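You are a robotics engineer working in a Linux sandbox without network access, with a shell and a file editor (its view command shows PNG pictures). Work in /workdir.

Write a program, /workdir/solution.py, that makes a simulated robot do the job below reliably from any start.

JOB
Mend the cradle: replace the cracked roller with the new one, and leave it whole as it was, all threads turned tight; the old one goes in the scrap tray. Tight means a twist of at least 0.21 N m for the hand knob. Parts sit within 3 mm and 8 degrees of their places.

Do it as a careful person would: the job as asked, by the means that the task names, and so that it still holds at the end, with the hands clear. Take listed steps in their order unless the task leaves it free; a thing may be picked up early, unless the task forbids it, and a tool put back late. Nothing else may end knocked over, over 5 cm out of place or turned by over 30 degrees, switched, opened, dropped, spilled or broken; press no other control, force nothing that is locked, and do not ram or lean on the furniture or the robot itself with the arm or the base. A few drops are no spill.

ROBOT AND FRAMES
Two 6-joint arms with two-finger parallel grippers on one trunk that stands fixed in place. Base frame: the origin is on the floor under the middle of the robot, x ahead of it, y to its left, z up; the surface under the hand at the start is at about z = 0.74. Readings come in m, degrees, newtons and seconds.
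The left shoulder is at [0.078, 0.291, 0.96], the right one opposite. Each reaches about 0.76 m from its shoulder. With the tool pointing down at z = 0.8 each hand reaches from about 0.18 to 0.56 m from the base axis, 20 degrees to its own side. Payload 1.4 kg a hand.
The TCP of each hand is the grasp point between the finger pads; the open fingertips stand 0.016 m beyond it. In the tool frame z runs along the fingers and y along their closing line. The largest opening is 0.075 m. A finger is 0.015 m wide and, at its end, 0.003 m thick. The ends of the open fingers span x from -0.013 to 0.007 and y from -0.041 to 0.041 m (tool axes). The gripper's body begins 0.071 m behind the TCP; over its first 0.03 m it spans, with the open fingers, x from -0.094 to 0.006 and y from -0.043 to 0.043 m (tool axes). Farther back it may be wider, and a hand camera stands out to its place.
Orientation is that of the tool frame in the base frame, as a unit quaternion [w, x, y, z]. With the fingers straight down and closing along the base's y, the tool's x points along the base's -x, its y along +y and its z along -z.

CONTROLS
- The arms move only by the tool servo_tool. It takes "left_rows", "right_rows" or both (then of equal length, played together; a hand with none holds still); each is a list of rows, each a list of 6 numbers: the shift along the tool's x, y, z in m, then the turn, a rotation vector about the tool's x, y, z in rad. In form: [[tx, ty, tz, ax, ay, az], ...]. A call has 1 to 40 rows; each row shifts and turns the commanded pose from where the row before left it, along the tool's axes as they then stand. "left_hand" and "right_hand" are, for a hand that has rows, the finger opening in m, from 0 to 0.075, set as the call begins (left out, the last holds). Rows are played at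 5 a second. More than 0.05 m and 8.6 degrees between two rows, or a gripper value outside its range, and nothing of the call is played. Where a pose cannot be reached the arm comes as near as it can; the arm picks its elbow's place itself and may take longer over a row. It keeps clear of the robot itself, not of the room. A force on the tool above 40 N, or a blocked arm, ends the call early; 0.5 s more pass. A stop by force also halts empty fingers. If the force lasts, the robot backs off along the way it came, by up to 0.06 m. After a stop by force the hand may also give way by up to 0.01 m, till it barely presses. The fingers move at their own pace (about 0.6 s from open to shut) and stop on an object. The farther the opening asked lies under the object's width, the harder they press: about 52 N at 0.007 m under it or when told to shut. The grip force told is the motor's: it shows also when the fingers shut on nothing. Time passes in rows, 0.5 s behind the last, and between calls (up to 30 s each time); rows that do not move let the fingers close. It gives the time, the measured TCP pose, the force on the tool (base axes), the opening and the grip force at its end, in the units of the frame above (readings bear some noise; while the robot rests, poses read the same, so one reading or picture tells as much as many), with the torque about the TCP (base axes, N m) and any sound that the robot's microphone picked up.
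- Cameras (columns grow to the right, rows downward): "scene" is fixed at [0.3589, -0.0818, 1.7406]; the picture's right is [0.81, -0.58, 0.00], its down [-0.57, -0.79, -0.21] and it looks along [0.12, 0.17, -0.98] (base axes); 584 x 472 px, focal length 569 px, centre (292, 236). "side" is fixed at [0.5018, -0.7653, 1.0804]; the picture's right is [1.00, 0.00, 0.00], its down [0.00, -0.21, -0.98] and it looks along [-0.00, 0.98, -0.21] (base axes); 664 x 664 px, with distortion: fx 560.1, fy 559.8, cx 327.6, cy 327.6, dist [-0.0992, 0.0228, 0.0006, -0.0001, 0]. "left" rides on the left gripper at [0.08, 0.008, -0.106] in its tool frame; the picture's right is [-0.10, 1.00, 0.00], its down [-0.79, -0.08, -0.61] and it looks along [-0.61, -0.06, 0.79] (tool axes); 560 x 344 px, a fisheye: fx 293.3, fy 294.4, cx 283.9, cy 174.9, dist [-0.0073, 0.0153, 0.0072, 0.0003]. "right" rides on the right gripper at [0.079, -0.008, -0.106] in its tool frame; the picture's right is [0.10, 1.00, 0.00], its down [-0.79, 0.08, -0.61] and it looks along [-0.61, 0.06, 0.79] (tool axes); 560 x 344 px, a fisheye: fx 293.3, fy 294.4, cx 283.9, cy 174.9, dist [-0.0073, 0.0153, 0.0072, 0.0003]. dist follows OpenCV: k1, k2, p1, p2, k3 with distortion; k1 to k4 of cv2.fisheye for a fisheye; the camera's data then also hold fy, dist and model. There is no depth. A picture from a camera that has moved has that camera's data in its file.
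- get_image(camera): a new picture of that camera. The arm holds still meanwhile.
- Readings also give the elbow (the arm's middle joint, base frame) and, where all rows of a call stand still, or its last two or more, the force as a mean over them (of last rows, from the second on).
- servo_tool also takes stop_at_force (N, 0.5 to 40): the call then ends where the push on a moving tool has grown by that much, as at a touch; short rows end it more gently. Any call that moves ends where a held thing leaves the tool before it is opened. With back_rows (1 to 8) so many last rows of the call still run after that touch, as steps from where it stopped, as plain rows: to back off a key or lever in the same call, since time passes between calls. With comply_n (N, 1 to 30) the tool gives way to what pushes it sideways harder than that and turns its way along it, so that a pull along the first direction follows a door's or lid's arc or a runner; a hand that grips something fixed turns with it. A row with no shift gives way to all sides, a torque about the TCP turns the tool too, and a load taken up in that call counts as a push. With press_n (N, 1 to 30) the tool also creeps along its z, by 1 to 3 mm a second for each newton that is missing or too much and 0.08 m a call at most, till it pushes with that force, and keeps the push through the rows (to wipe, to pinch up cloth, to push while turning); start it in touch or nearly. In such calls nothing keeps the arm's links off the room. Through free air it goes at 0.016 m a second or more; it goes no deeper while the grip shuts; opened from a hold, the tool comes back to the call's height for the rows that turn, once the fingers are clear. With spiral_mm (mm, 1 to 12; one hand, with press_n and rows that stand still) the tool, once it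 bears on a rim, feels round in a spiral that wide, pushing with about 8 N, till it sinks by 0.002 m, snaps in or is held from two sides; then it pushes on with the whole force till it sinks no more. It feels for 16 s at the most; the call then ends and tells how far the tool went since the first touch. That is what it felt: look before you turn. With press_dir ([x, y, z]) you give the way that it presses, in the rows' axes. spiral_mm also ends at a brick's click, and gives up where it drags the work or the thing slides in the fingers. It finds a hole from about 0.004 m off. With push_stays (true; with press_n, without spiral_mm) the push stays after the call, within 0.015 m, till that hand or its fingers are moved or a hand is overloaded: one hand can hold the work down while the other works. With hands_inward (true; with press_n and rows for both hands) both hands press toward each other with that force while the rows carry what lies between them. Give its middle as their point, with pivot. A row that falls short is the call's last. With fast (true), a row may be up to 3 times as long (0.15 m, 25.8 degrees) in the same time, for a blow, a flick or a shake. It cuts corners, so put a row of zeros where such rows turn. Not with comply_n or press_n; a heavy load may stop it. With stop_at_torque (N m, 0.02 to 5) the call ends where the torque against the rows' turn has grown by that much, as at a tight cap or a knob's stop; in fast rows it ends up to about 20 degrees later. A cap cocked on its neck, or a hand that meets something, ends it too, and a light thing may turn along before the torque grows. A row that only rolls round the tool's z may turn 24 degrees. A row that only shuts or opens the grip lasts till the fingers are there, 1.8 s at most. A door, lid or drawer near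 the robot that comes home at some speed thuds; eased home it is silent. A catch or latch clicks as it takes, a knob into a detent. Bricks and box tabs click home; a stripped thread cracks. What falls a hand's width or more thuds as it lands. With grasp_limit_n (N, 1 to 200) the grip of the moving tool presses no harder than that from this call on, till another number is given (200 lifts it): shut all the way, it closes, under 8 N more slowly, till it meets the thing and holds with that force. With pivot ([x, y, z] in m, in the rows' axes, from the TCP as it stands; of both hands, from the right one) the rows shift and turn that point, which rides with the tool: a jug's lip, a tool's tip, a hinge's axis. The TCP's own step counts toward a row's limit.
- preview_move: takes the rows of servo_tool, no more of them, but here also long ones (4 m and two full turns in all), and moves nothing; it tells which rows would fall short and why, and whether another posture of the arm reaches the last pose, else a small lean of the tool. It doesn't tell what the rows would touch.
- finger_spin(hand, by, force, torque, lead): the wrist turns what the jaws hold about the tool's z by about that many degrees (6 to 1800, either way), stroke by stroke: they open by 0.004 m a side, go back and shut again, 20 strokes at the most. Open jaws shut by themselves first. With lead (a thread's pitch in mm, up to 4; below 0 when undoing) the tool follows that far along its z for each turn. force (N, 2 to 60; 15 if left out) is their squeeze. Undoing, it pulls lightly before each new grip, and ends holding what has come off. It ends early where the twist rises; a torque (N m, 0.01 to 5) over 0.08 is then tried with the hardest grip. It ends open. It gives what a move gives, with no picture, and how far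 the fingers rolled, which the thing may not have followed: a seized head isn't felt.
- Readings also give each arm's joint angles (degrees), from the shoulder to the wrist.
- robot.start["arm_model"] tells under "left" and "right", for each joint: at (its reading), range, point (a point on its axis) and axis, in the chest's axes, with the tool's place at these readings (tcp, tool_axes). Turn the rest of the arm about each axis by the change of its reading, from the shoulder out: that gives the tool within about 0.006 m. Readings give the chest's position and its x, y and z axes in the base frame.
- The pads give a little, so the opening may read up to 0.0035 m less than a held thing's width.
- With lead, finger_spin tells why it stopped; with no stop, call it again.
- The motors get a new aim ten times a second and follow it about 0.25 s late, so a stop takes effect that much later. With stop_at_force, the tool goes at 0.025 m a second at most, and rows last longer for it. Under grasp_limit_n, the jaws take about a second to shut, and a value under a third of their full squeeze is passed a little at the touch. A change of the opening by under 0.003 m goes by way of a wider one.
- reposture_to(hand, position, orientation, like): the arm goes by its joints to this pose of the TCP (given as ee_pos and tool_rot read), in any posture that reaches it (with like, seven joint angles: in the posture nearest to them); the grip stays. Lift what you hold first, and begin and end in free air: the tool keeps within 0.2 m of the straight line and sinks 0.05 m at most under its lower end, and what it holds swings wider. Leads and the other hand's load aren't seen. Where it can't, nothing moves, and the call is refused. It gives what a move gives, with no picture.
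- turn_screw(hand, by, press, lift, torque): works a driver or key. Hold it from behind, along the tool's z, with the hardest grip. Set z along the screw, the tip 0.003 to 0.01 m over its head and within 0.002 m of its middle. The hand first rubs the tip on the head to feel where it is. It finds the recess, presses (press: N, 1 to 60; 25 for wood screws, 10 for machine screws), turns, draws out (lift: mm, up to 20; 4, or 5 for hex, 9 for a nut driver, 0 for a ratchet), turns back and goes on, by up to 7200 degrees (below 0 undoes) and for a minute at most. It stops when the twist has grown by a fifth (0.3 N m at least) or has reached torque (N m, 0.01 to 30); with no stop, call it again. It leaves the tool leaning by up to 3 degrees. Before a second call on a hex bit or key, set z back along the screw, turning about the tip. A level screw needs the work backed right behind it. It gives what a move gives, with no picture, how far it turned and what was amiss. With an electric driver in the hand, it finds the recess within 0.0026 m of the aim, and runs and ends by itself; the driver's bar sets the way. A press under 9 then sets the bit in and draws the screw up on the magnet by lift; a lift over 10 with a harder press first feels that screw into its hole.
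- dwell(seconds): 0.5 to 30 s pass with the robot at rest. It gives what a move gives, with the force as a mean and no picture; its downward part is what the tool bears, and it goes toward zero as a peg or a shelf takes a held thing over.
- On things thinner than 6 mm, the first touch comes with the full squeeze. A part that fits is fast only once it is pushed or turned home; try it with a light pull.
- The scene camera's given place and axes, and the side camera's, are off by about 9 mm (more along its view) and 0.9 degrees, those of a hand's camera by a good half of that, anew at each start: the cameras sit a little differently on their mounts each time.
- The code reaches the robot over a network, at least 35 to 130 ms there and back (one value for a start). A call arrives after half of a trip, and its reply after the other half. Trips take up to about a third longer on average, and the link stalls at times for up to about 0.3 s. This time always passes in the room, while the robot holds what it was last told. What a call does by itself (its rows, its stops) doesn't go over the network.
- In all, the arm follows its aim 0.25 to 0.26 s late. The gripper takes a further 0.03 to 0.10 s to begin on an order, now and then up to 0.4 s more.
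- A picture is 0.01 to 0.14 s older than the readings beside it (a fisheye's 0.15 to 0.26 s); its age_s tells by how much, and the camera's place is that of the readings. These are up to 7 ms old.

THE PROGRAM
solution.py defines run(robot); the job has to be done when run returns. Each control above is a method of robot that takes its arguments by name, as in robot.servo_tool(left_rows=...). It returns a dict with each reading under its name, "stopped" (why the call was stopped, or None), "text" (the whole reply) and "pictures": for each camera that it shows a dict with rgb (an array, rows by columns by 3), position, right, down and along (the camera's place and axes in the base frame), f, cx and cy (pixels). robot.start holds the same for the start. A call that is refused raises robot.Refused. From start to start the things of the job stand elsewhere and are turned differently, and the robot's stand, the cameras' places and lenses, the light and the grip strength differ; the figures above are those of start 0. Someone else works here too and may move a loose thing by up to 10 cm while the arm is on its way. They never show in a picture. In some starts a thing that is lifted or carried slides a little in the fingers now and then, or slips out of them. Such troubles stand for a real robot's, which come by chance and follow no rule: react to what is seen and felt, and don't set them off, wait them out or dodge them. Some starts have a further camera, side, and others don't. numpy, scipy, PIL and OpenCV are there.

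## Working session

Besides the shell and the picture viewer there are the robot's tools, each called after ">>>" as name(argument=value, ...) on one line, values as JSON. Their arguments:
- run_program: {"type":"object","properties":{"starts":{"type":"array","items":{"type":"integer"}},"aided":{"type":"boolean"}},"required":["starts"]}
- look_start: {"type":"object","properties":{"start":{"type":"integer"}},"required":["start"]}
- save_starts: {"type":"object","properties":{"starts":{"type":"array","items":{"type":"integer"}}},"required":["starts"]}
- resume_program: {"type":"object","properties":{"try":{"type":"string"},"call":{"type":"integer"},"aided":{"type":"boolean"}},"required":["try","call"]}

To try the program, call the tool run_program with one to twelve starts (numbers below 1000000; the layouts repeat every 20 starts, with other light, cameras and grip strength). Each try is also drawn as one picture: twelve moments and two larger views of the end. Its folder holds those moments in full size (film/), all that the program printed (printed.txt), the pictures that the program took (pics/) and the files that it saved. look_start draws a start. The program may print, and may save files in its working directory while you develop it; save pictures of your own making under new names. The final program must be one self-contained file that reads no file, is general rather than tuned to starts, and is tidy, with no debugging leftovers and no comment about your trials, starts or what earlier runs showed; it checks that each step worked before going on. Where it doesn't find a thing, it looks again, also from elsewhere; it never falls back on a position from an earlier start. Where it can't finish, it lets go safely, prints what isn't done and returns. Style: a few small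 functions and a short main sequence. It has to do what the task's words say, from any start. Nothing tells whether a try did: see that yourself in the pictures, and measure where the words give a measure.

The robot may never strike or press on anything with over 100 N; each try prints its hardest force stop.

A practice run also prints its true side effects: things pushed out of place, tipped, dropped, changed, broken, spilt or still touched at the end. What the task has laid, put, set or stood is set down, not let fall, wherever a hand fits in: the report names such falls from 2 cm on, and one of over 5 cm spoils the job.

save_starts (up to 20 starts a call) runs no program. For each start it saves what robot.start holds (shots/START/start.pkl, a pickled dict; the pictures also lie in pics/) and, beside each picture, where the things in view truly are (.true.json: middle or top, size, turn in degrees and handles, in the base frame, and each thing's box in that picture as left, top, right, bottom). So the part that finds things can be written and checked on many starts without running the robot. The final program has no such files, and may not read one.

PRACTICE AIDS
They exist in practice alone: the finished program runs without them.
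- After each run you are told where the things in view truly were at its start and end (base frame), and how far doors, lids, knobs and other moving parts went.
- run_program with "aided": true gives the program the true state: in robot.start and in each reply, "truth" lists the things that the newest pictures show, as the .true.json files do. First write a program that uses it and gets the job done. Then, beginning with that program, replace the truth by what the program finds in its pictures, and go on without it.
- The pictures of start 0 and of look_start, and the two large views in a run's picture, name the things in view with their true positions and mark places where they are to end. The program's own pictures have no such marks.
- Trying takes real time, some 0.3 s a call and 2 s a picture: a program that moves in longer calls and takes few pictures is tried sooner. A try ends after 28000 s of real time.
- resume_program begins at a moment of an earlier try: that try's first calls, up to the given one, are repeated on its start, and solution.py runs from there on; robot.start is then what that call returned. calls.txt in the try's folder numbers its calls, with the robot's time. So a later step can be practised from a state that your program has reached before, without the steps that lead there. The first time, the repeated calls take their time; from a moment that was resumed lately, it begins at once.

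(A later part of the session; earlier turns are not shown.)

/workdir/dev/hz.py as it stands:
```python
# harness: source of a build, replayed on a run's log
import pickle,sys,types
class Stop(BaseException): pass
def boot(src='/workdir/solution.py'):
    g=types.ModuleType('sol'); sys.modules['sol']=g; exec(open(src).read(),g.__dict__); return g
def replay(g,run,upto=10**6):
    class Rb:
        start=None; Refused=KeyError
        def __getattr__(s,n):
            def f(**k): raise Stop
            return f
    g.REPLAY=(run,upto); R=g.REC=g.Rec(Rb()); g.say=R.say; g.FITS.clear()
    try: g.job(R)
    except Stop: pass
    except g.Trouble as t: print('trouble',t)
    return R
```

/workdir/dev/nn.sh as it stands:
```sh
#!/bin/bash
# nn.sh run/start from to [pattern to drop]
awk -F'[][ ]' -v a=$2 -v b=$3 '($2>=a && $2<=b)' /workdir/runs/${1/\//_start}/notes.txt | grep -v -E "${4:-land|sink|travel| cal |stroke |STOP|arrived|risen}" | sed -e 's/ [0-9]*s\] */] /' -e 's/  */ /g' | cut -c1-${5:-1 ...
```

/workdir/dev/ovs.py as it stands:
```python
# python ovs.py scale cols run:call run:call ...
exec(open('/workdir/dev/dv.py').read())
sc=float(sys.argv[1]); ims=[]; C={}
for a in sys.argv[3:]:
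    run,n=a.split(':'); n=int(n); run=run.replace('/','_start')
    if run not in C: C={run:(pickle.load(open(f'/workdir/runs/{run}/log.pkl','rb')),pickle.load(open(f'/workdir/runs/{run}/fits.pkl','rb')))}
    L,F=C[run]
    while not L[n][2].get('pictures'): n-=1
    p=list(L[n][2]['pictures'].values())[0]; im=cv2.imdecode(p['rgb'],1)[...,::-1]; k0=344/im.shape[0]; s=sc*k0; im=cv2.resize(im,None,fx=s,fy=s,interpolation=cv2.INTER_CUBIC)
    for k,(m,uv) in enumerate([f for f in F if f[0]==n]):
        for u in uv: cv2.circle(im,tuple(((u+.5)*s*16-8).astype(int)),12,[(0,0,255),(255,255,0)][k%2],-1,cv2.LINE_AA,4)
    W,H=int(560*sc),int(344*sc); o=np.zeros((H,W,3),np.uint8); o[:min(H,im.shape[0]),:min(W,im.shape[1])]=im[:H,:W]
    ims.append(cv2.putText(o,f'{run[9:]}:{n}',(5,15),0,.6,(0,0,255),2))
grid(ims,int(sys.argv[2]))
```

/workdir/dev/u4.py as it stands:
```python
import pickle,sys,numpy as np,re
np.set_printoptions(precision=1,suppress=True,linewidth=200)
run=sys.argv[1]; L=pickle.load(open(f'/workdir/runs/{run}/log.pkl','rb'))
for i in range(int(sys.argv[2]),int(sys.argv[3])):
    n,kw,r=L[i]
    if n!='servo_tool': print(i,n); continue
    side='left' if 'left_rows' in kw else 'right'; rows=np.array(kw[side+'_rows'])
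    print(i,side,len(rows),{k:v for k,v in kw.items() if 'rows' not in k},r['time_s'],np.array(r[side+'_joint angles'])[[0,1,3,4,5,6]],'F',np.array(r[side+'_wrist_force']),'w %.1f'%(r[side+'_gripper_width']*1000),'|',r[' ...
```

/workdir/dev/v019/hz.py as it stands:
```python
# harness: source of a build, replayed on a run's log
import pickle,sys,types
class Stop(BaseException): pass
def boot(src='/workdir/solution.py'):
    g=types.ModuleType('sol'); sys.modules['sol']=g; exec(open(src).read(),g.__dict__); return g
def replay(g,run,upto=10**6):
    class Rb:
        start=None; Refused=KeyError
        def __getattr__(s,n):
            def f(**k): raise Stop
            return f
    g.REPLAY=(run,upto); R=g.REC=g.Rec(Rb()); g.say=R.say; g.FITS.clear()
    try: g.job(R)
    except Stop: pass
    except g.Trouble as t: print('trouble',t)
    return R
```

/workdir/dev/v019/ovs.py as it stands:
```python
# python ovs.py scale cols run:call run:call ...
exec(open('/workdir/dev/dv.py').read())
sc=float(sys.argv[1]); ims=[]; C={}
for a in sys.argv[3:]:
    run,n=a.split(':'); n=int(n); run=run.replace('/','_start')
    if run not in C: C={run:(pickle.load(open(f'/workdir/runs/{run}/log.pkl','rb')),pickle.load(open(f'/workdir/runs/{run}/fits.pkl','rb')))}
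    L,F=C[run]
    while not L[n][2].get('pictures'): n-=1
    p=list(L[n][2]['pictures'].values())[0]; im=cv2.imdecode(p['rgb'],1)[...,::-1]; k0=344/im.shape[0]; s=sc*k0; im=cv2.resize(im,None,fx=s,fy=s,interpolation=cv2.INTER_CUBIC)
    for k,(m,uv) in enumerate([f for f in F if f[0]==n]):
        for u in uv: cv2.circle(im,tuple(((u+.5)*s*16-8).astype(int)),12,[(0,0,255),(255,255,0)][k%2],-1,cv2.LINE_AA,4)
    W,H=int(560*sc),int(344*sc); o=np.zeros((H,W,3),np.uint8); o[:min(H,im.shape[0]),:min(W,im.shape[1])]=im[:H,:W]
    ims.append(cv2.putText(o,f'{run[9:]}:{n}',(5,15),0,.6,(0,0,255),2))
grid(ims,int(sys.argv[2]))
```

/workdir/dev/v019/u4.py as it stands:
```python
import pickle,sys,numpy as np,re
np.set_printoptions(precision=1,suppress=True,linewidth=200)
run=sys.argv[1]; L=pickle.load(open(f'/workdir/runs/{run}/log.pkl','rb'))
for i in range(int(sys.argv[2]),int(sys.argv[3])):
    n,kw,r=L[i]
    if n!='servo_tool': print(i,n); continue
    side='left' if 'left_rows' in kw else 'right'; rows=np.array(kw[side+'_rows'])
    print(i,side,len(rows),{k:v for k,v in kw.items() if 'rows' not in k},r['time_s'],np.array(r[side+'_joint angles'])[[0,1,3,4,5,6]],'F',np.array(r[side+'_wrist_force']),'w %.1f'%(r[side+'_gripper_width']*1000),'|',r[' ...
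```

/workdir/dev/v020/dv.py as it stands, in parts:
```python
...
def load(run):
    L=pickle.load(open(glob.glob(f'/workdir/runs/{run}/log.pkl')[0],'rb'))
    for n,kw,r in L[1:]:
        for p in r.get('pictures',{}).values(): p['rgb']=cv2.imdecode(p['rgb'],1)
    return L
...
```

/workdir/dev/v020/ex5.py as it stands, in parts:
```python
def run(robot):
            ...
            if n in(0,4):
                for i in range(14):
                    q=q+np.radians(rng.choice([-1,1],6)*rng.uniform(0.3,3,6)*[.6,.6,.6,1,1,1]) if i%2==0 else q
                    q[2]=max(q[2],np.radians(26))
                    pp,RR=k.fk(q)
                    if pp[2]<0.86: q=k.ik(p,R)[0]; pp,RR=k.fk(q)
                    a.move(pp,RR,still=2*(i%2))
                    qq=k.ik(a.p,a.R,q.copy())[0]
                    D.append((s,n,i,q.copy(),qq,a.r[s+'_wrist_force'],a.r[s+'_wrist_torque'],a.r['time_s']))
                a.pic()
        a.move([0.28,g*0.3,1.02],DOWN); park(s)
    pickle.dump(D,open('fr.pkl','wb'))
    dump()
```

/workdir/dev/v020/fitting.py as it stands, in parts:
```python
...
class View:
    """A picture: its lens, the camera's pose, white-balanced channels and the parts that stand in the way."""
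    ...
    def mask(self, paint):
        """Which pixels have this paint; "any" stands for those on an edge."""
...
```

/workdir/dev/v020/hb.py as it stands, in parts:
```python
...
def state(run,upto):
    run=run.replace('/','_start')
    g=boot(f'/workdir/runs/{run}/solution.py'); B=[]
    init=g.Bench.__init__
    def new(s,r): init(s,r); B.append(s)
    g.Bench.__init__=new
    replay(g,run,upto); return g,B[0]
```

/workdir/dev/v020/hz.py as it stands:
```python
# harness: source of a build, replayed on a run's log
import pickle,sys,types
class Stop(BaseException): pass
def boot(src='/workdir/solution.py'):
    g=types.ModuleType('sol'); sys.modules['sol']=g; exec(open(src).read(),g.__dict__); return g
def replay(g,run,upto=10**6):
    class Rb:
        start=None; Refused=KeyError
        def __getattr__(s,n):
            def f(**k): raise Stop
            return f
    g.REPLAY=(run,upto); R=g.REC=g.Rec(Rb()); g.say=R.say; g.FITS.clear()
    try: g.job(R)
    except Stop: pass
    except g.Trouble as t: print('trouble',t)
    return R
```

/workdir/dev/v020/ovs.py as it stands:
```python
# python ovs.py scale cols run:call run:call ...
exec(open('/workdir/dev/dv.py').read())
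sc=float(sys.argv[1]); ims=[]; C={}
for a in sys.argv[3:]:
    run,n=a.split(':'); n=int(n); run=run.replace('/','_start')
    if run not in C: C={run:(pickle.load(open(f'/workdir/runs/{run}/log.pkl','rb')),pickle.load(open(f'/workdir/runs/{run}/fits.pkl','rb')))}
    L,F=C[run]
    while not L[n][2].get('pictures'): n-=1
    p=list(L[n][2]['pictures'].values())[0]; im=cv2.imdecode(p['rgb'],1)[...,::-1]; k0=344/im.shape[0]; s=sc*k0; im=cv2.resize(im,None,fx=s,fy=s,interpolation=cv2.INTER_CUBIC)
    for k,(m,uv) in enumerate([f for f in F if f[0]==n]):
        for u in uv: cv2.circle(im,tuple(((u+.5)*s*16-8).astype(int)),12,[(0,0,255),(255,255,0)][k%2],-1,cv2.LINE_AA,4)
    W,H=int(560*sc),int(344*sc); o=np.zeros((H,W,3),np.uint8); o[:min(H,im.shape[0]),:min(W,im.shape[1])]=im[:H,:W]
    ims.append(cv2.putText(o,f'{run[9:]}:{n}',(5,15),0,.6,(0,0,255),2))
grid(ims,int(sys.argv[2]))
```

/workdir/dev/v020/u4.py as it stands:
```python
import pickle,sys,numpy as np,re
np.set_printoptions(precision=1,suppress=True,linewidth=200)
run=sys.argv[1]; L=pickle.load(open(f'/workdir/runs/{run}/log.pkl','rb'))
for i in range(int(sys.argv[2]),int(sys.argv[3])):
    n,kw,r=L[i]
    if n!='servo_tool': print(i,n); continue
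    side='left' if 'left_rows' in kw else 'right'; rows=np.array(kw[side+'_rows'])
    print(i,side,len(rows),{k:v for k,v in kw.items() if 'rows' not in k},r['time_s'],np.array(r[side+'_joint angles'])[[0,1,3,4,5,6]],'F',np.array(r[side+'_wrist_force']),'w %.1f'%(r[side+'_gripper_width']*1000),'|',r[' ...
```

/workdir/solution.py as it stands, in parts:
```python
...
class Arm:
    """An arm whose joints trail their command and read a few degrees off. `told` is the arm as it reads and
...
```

```bash
cd /workdir/dev && cat > q1.py <<'E'
from hz import *
import numpy as np,cv2,os
g=boot(); L=pickle.load(open('/workdir/runs/021_start5/log.pkl','rb')); ims=[]
for n in (3,1032,1229):
    p=dict(list(L[n][2]['pictures'].values())[0]); p['rgb']=cv2.imdecode(p['rgb'],1); v=g.View(p)
    im=p['rgb'][...,::-1].copy(); m=v.mask('red'); b=v.mask('brown'); o=im.copy(); o[m]=(0,0,255); o[b]=(255,0,0)
    sl=np.s_[60:190,180:310] if n<1200 else np.s_[0:230,160:390]
    ims.append(np.vstack([cv2.resize(x[sl],(390,390)) for x in(im,o)]))
cv2.imwrite('/workdir/v/a.png',np.hstack(ims))
E
python q1.py
```

```text
(no output)
```

View /workdir/v/a.png

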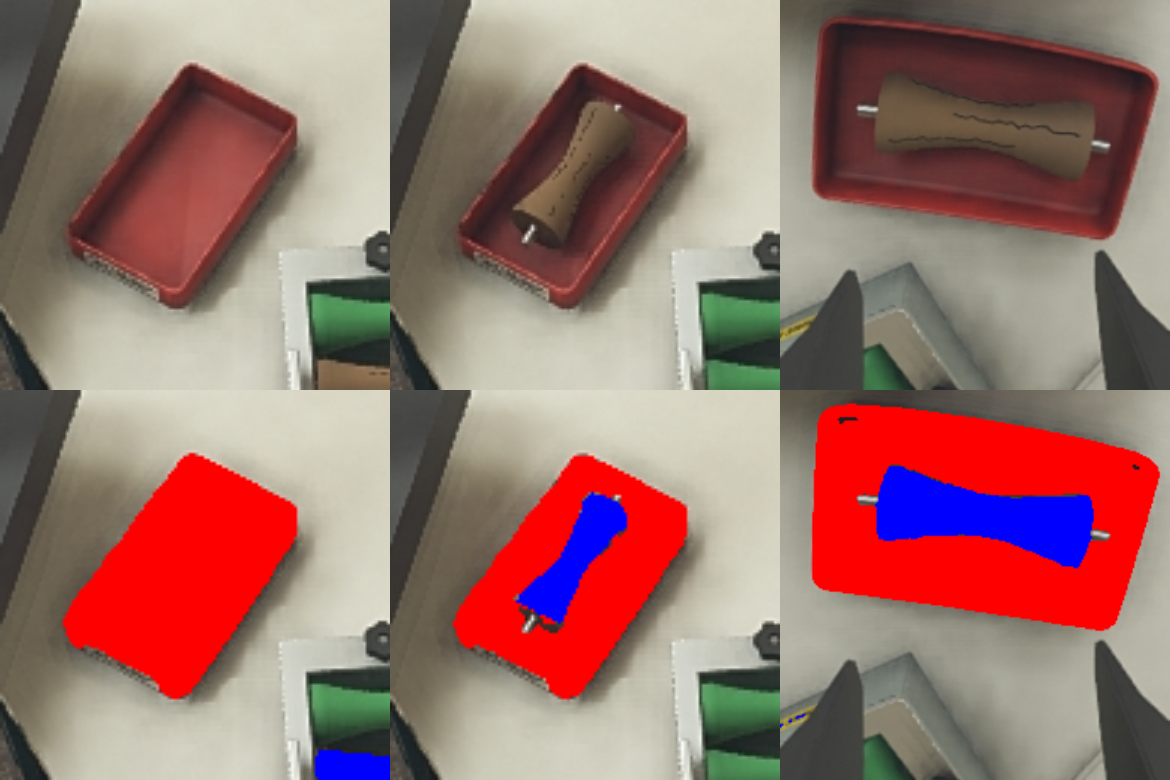

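```bash
cd /workdir/dev && grep -E "scrap|cracked" ../runs/021_start5/notes.txt | head -16 | cut -c1-140; for s in 3 6 8 9 10 11 13 15 16 18 19; do grep -h "look scrap" ../runs/021_start$s/notes.txt | tail -1 | cut -c1-100; done; n=$(grep "look scrap" ../runs/021_start5/notes.txt | head -1 | sed 's/\[\([0-9]*\).*/\1/'); m=$(grep "look scrap" ../runs/021_start18/notes.txt | head -1 | sed 's/\[\([0-9]*\).*/\1/'); python ovs.py 1 3 021/5:$n 021/18:$m 021/11:660 021/11:684 021/11:709 021/11:712
```

```text
[3 14s]    find scrap tray 0.03 1.43 z 0 | truth-me [ 13. -15.] yaw -1 foot 0.740 tilt 0
[440 845s] STEP scrap_old_roller
[440 845s]    plan carry the cracked roller to its place 0.7
[440 845s] take cracked roller left [-0.  1.  6.] tool z [ 0.01 -0.   -1.  ] | truth-me [  9. -13.] yaw -0 foot 0.752 tilt 15
[455 873s]    hand cracked roller 0.81 53 [ 0.54  0.24 -1.55 -0.16  1.04  0.4 ]
[455 873s]    plan put the cracked roller there 0.0
[459 882s]    hand cracked roller 0.88 52 [-0.1  -0.04  0.31  0.02 -0.74 -0.04]
[459 882s]    look scrap tray 1.00 95 [ 0.21 -0.06 -1.65  0.09  0.   -0.36]
[467 894s]    laid cracked roller dz 1.8 | truth-me [ 15. -12.] yaw -1 foot 0.739 tilt 11
[471 897s]    look cracked roller 0.73 91 [ 1.63  0.57  1.87  0.2  -0.06  0.02]
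[1032 1877s]    find scrap tray 0.03 0.49 z 0 | truth-me [ 3. 15.] yaw 52 foot 0.740 tilt 0
[1032 1877s]    find cracked roller 0.03 1.68 z 24 | truth-me [ 14. -19.] yaw -2 foot 0.739 tilt 11
[1032 1877s]    find scrap tray 0.4 0.72 z 0 | truth-me [-13.  31.] yaw 89 foot 0.740 tilt 0
[1035 1886s]    find scrap tray 0.4 0.73 z 0 | truth-me [-16.  37.] yaw 89 foot 0.740 tilt 0
[1039 1893s]    find scrap tray 0.4 0.00
[1042 1898s]    find scrap tray 0.4 0.00
[670 1206s]    look scrap tray 1.00 88 [-2.62  6.35 -3.63 -0.14  0.17  0.01]
[378 671s]    look scrap tray 1.00 74 [ 0.34  0.86  1.73  0.17  0.36 -0.23]
[457 936s]    look scrap tray 0.99 77 [-4.26  2.83 -2.29  0.11 -0.1   0.21]
[590 1104s]    look scrap tray 1.00 78 [-0.02  0.02 -4.49 -0.1   0.2   0.46]
[383 679s]    look scrap tray 0.96 105 [ 6.42 -2.49  4.36  0.21  0.39  0.15]
[596 1165s]    look scrap tray 0.98 95 [-4.75  5.54  3.38  0.4  -0.16 -0.13]
[580 1085s]    look scrap tray 1.00 92 [-0.3   0.18 -0.86 -0.01 -0.   -0.05]
[374 693s]    look scrap tray 1.00 89 [ 2.31 -1.44 -3.33  0.24 -0.15 -0.24]
[372 615s]    look scrap tray 1.00 81 [ 0.18  0.46  1.26  0.11  0.28 -0.18]
[363 661s]    look scrap tray 1.00 96 [-1.38  0.48 -4.66  0.04  0.01 -0.07]
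[359 599s]    look scrap tray 1.00 90 [-0.47  2.23  1.25  0.05 -0.17 -0.12]
```

View /workdir/v/a.png

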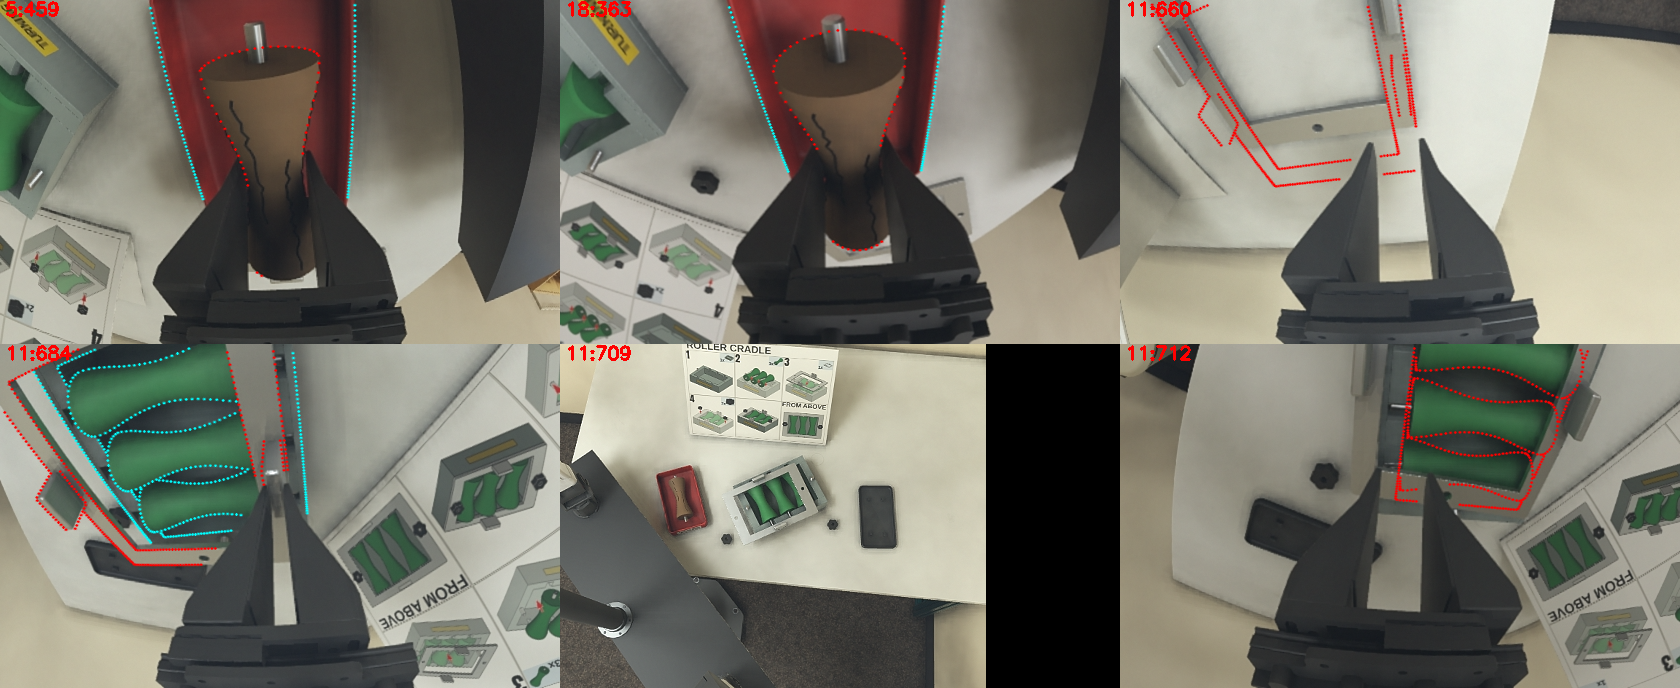

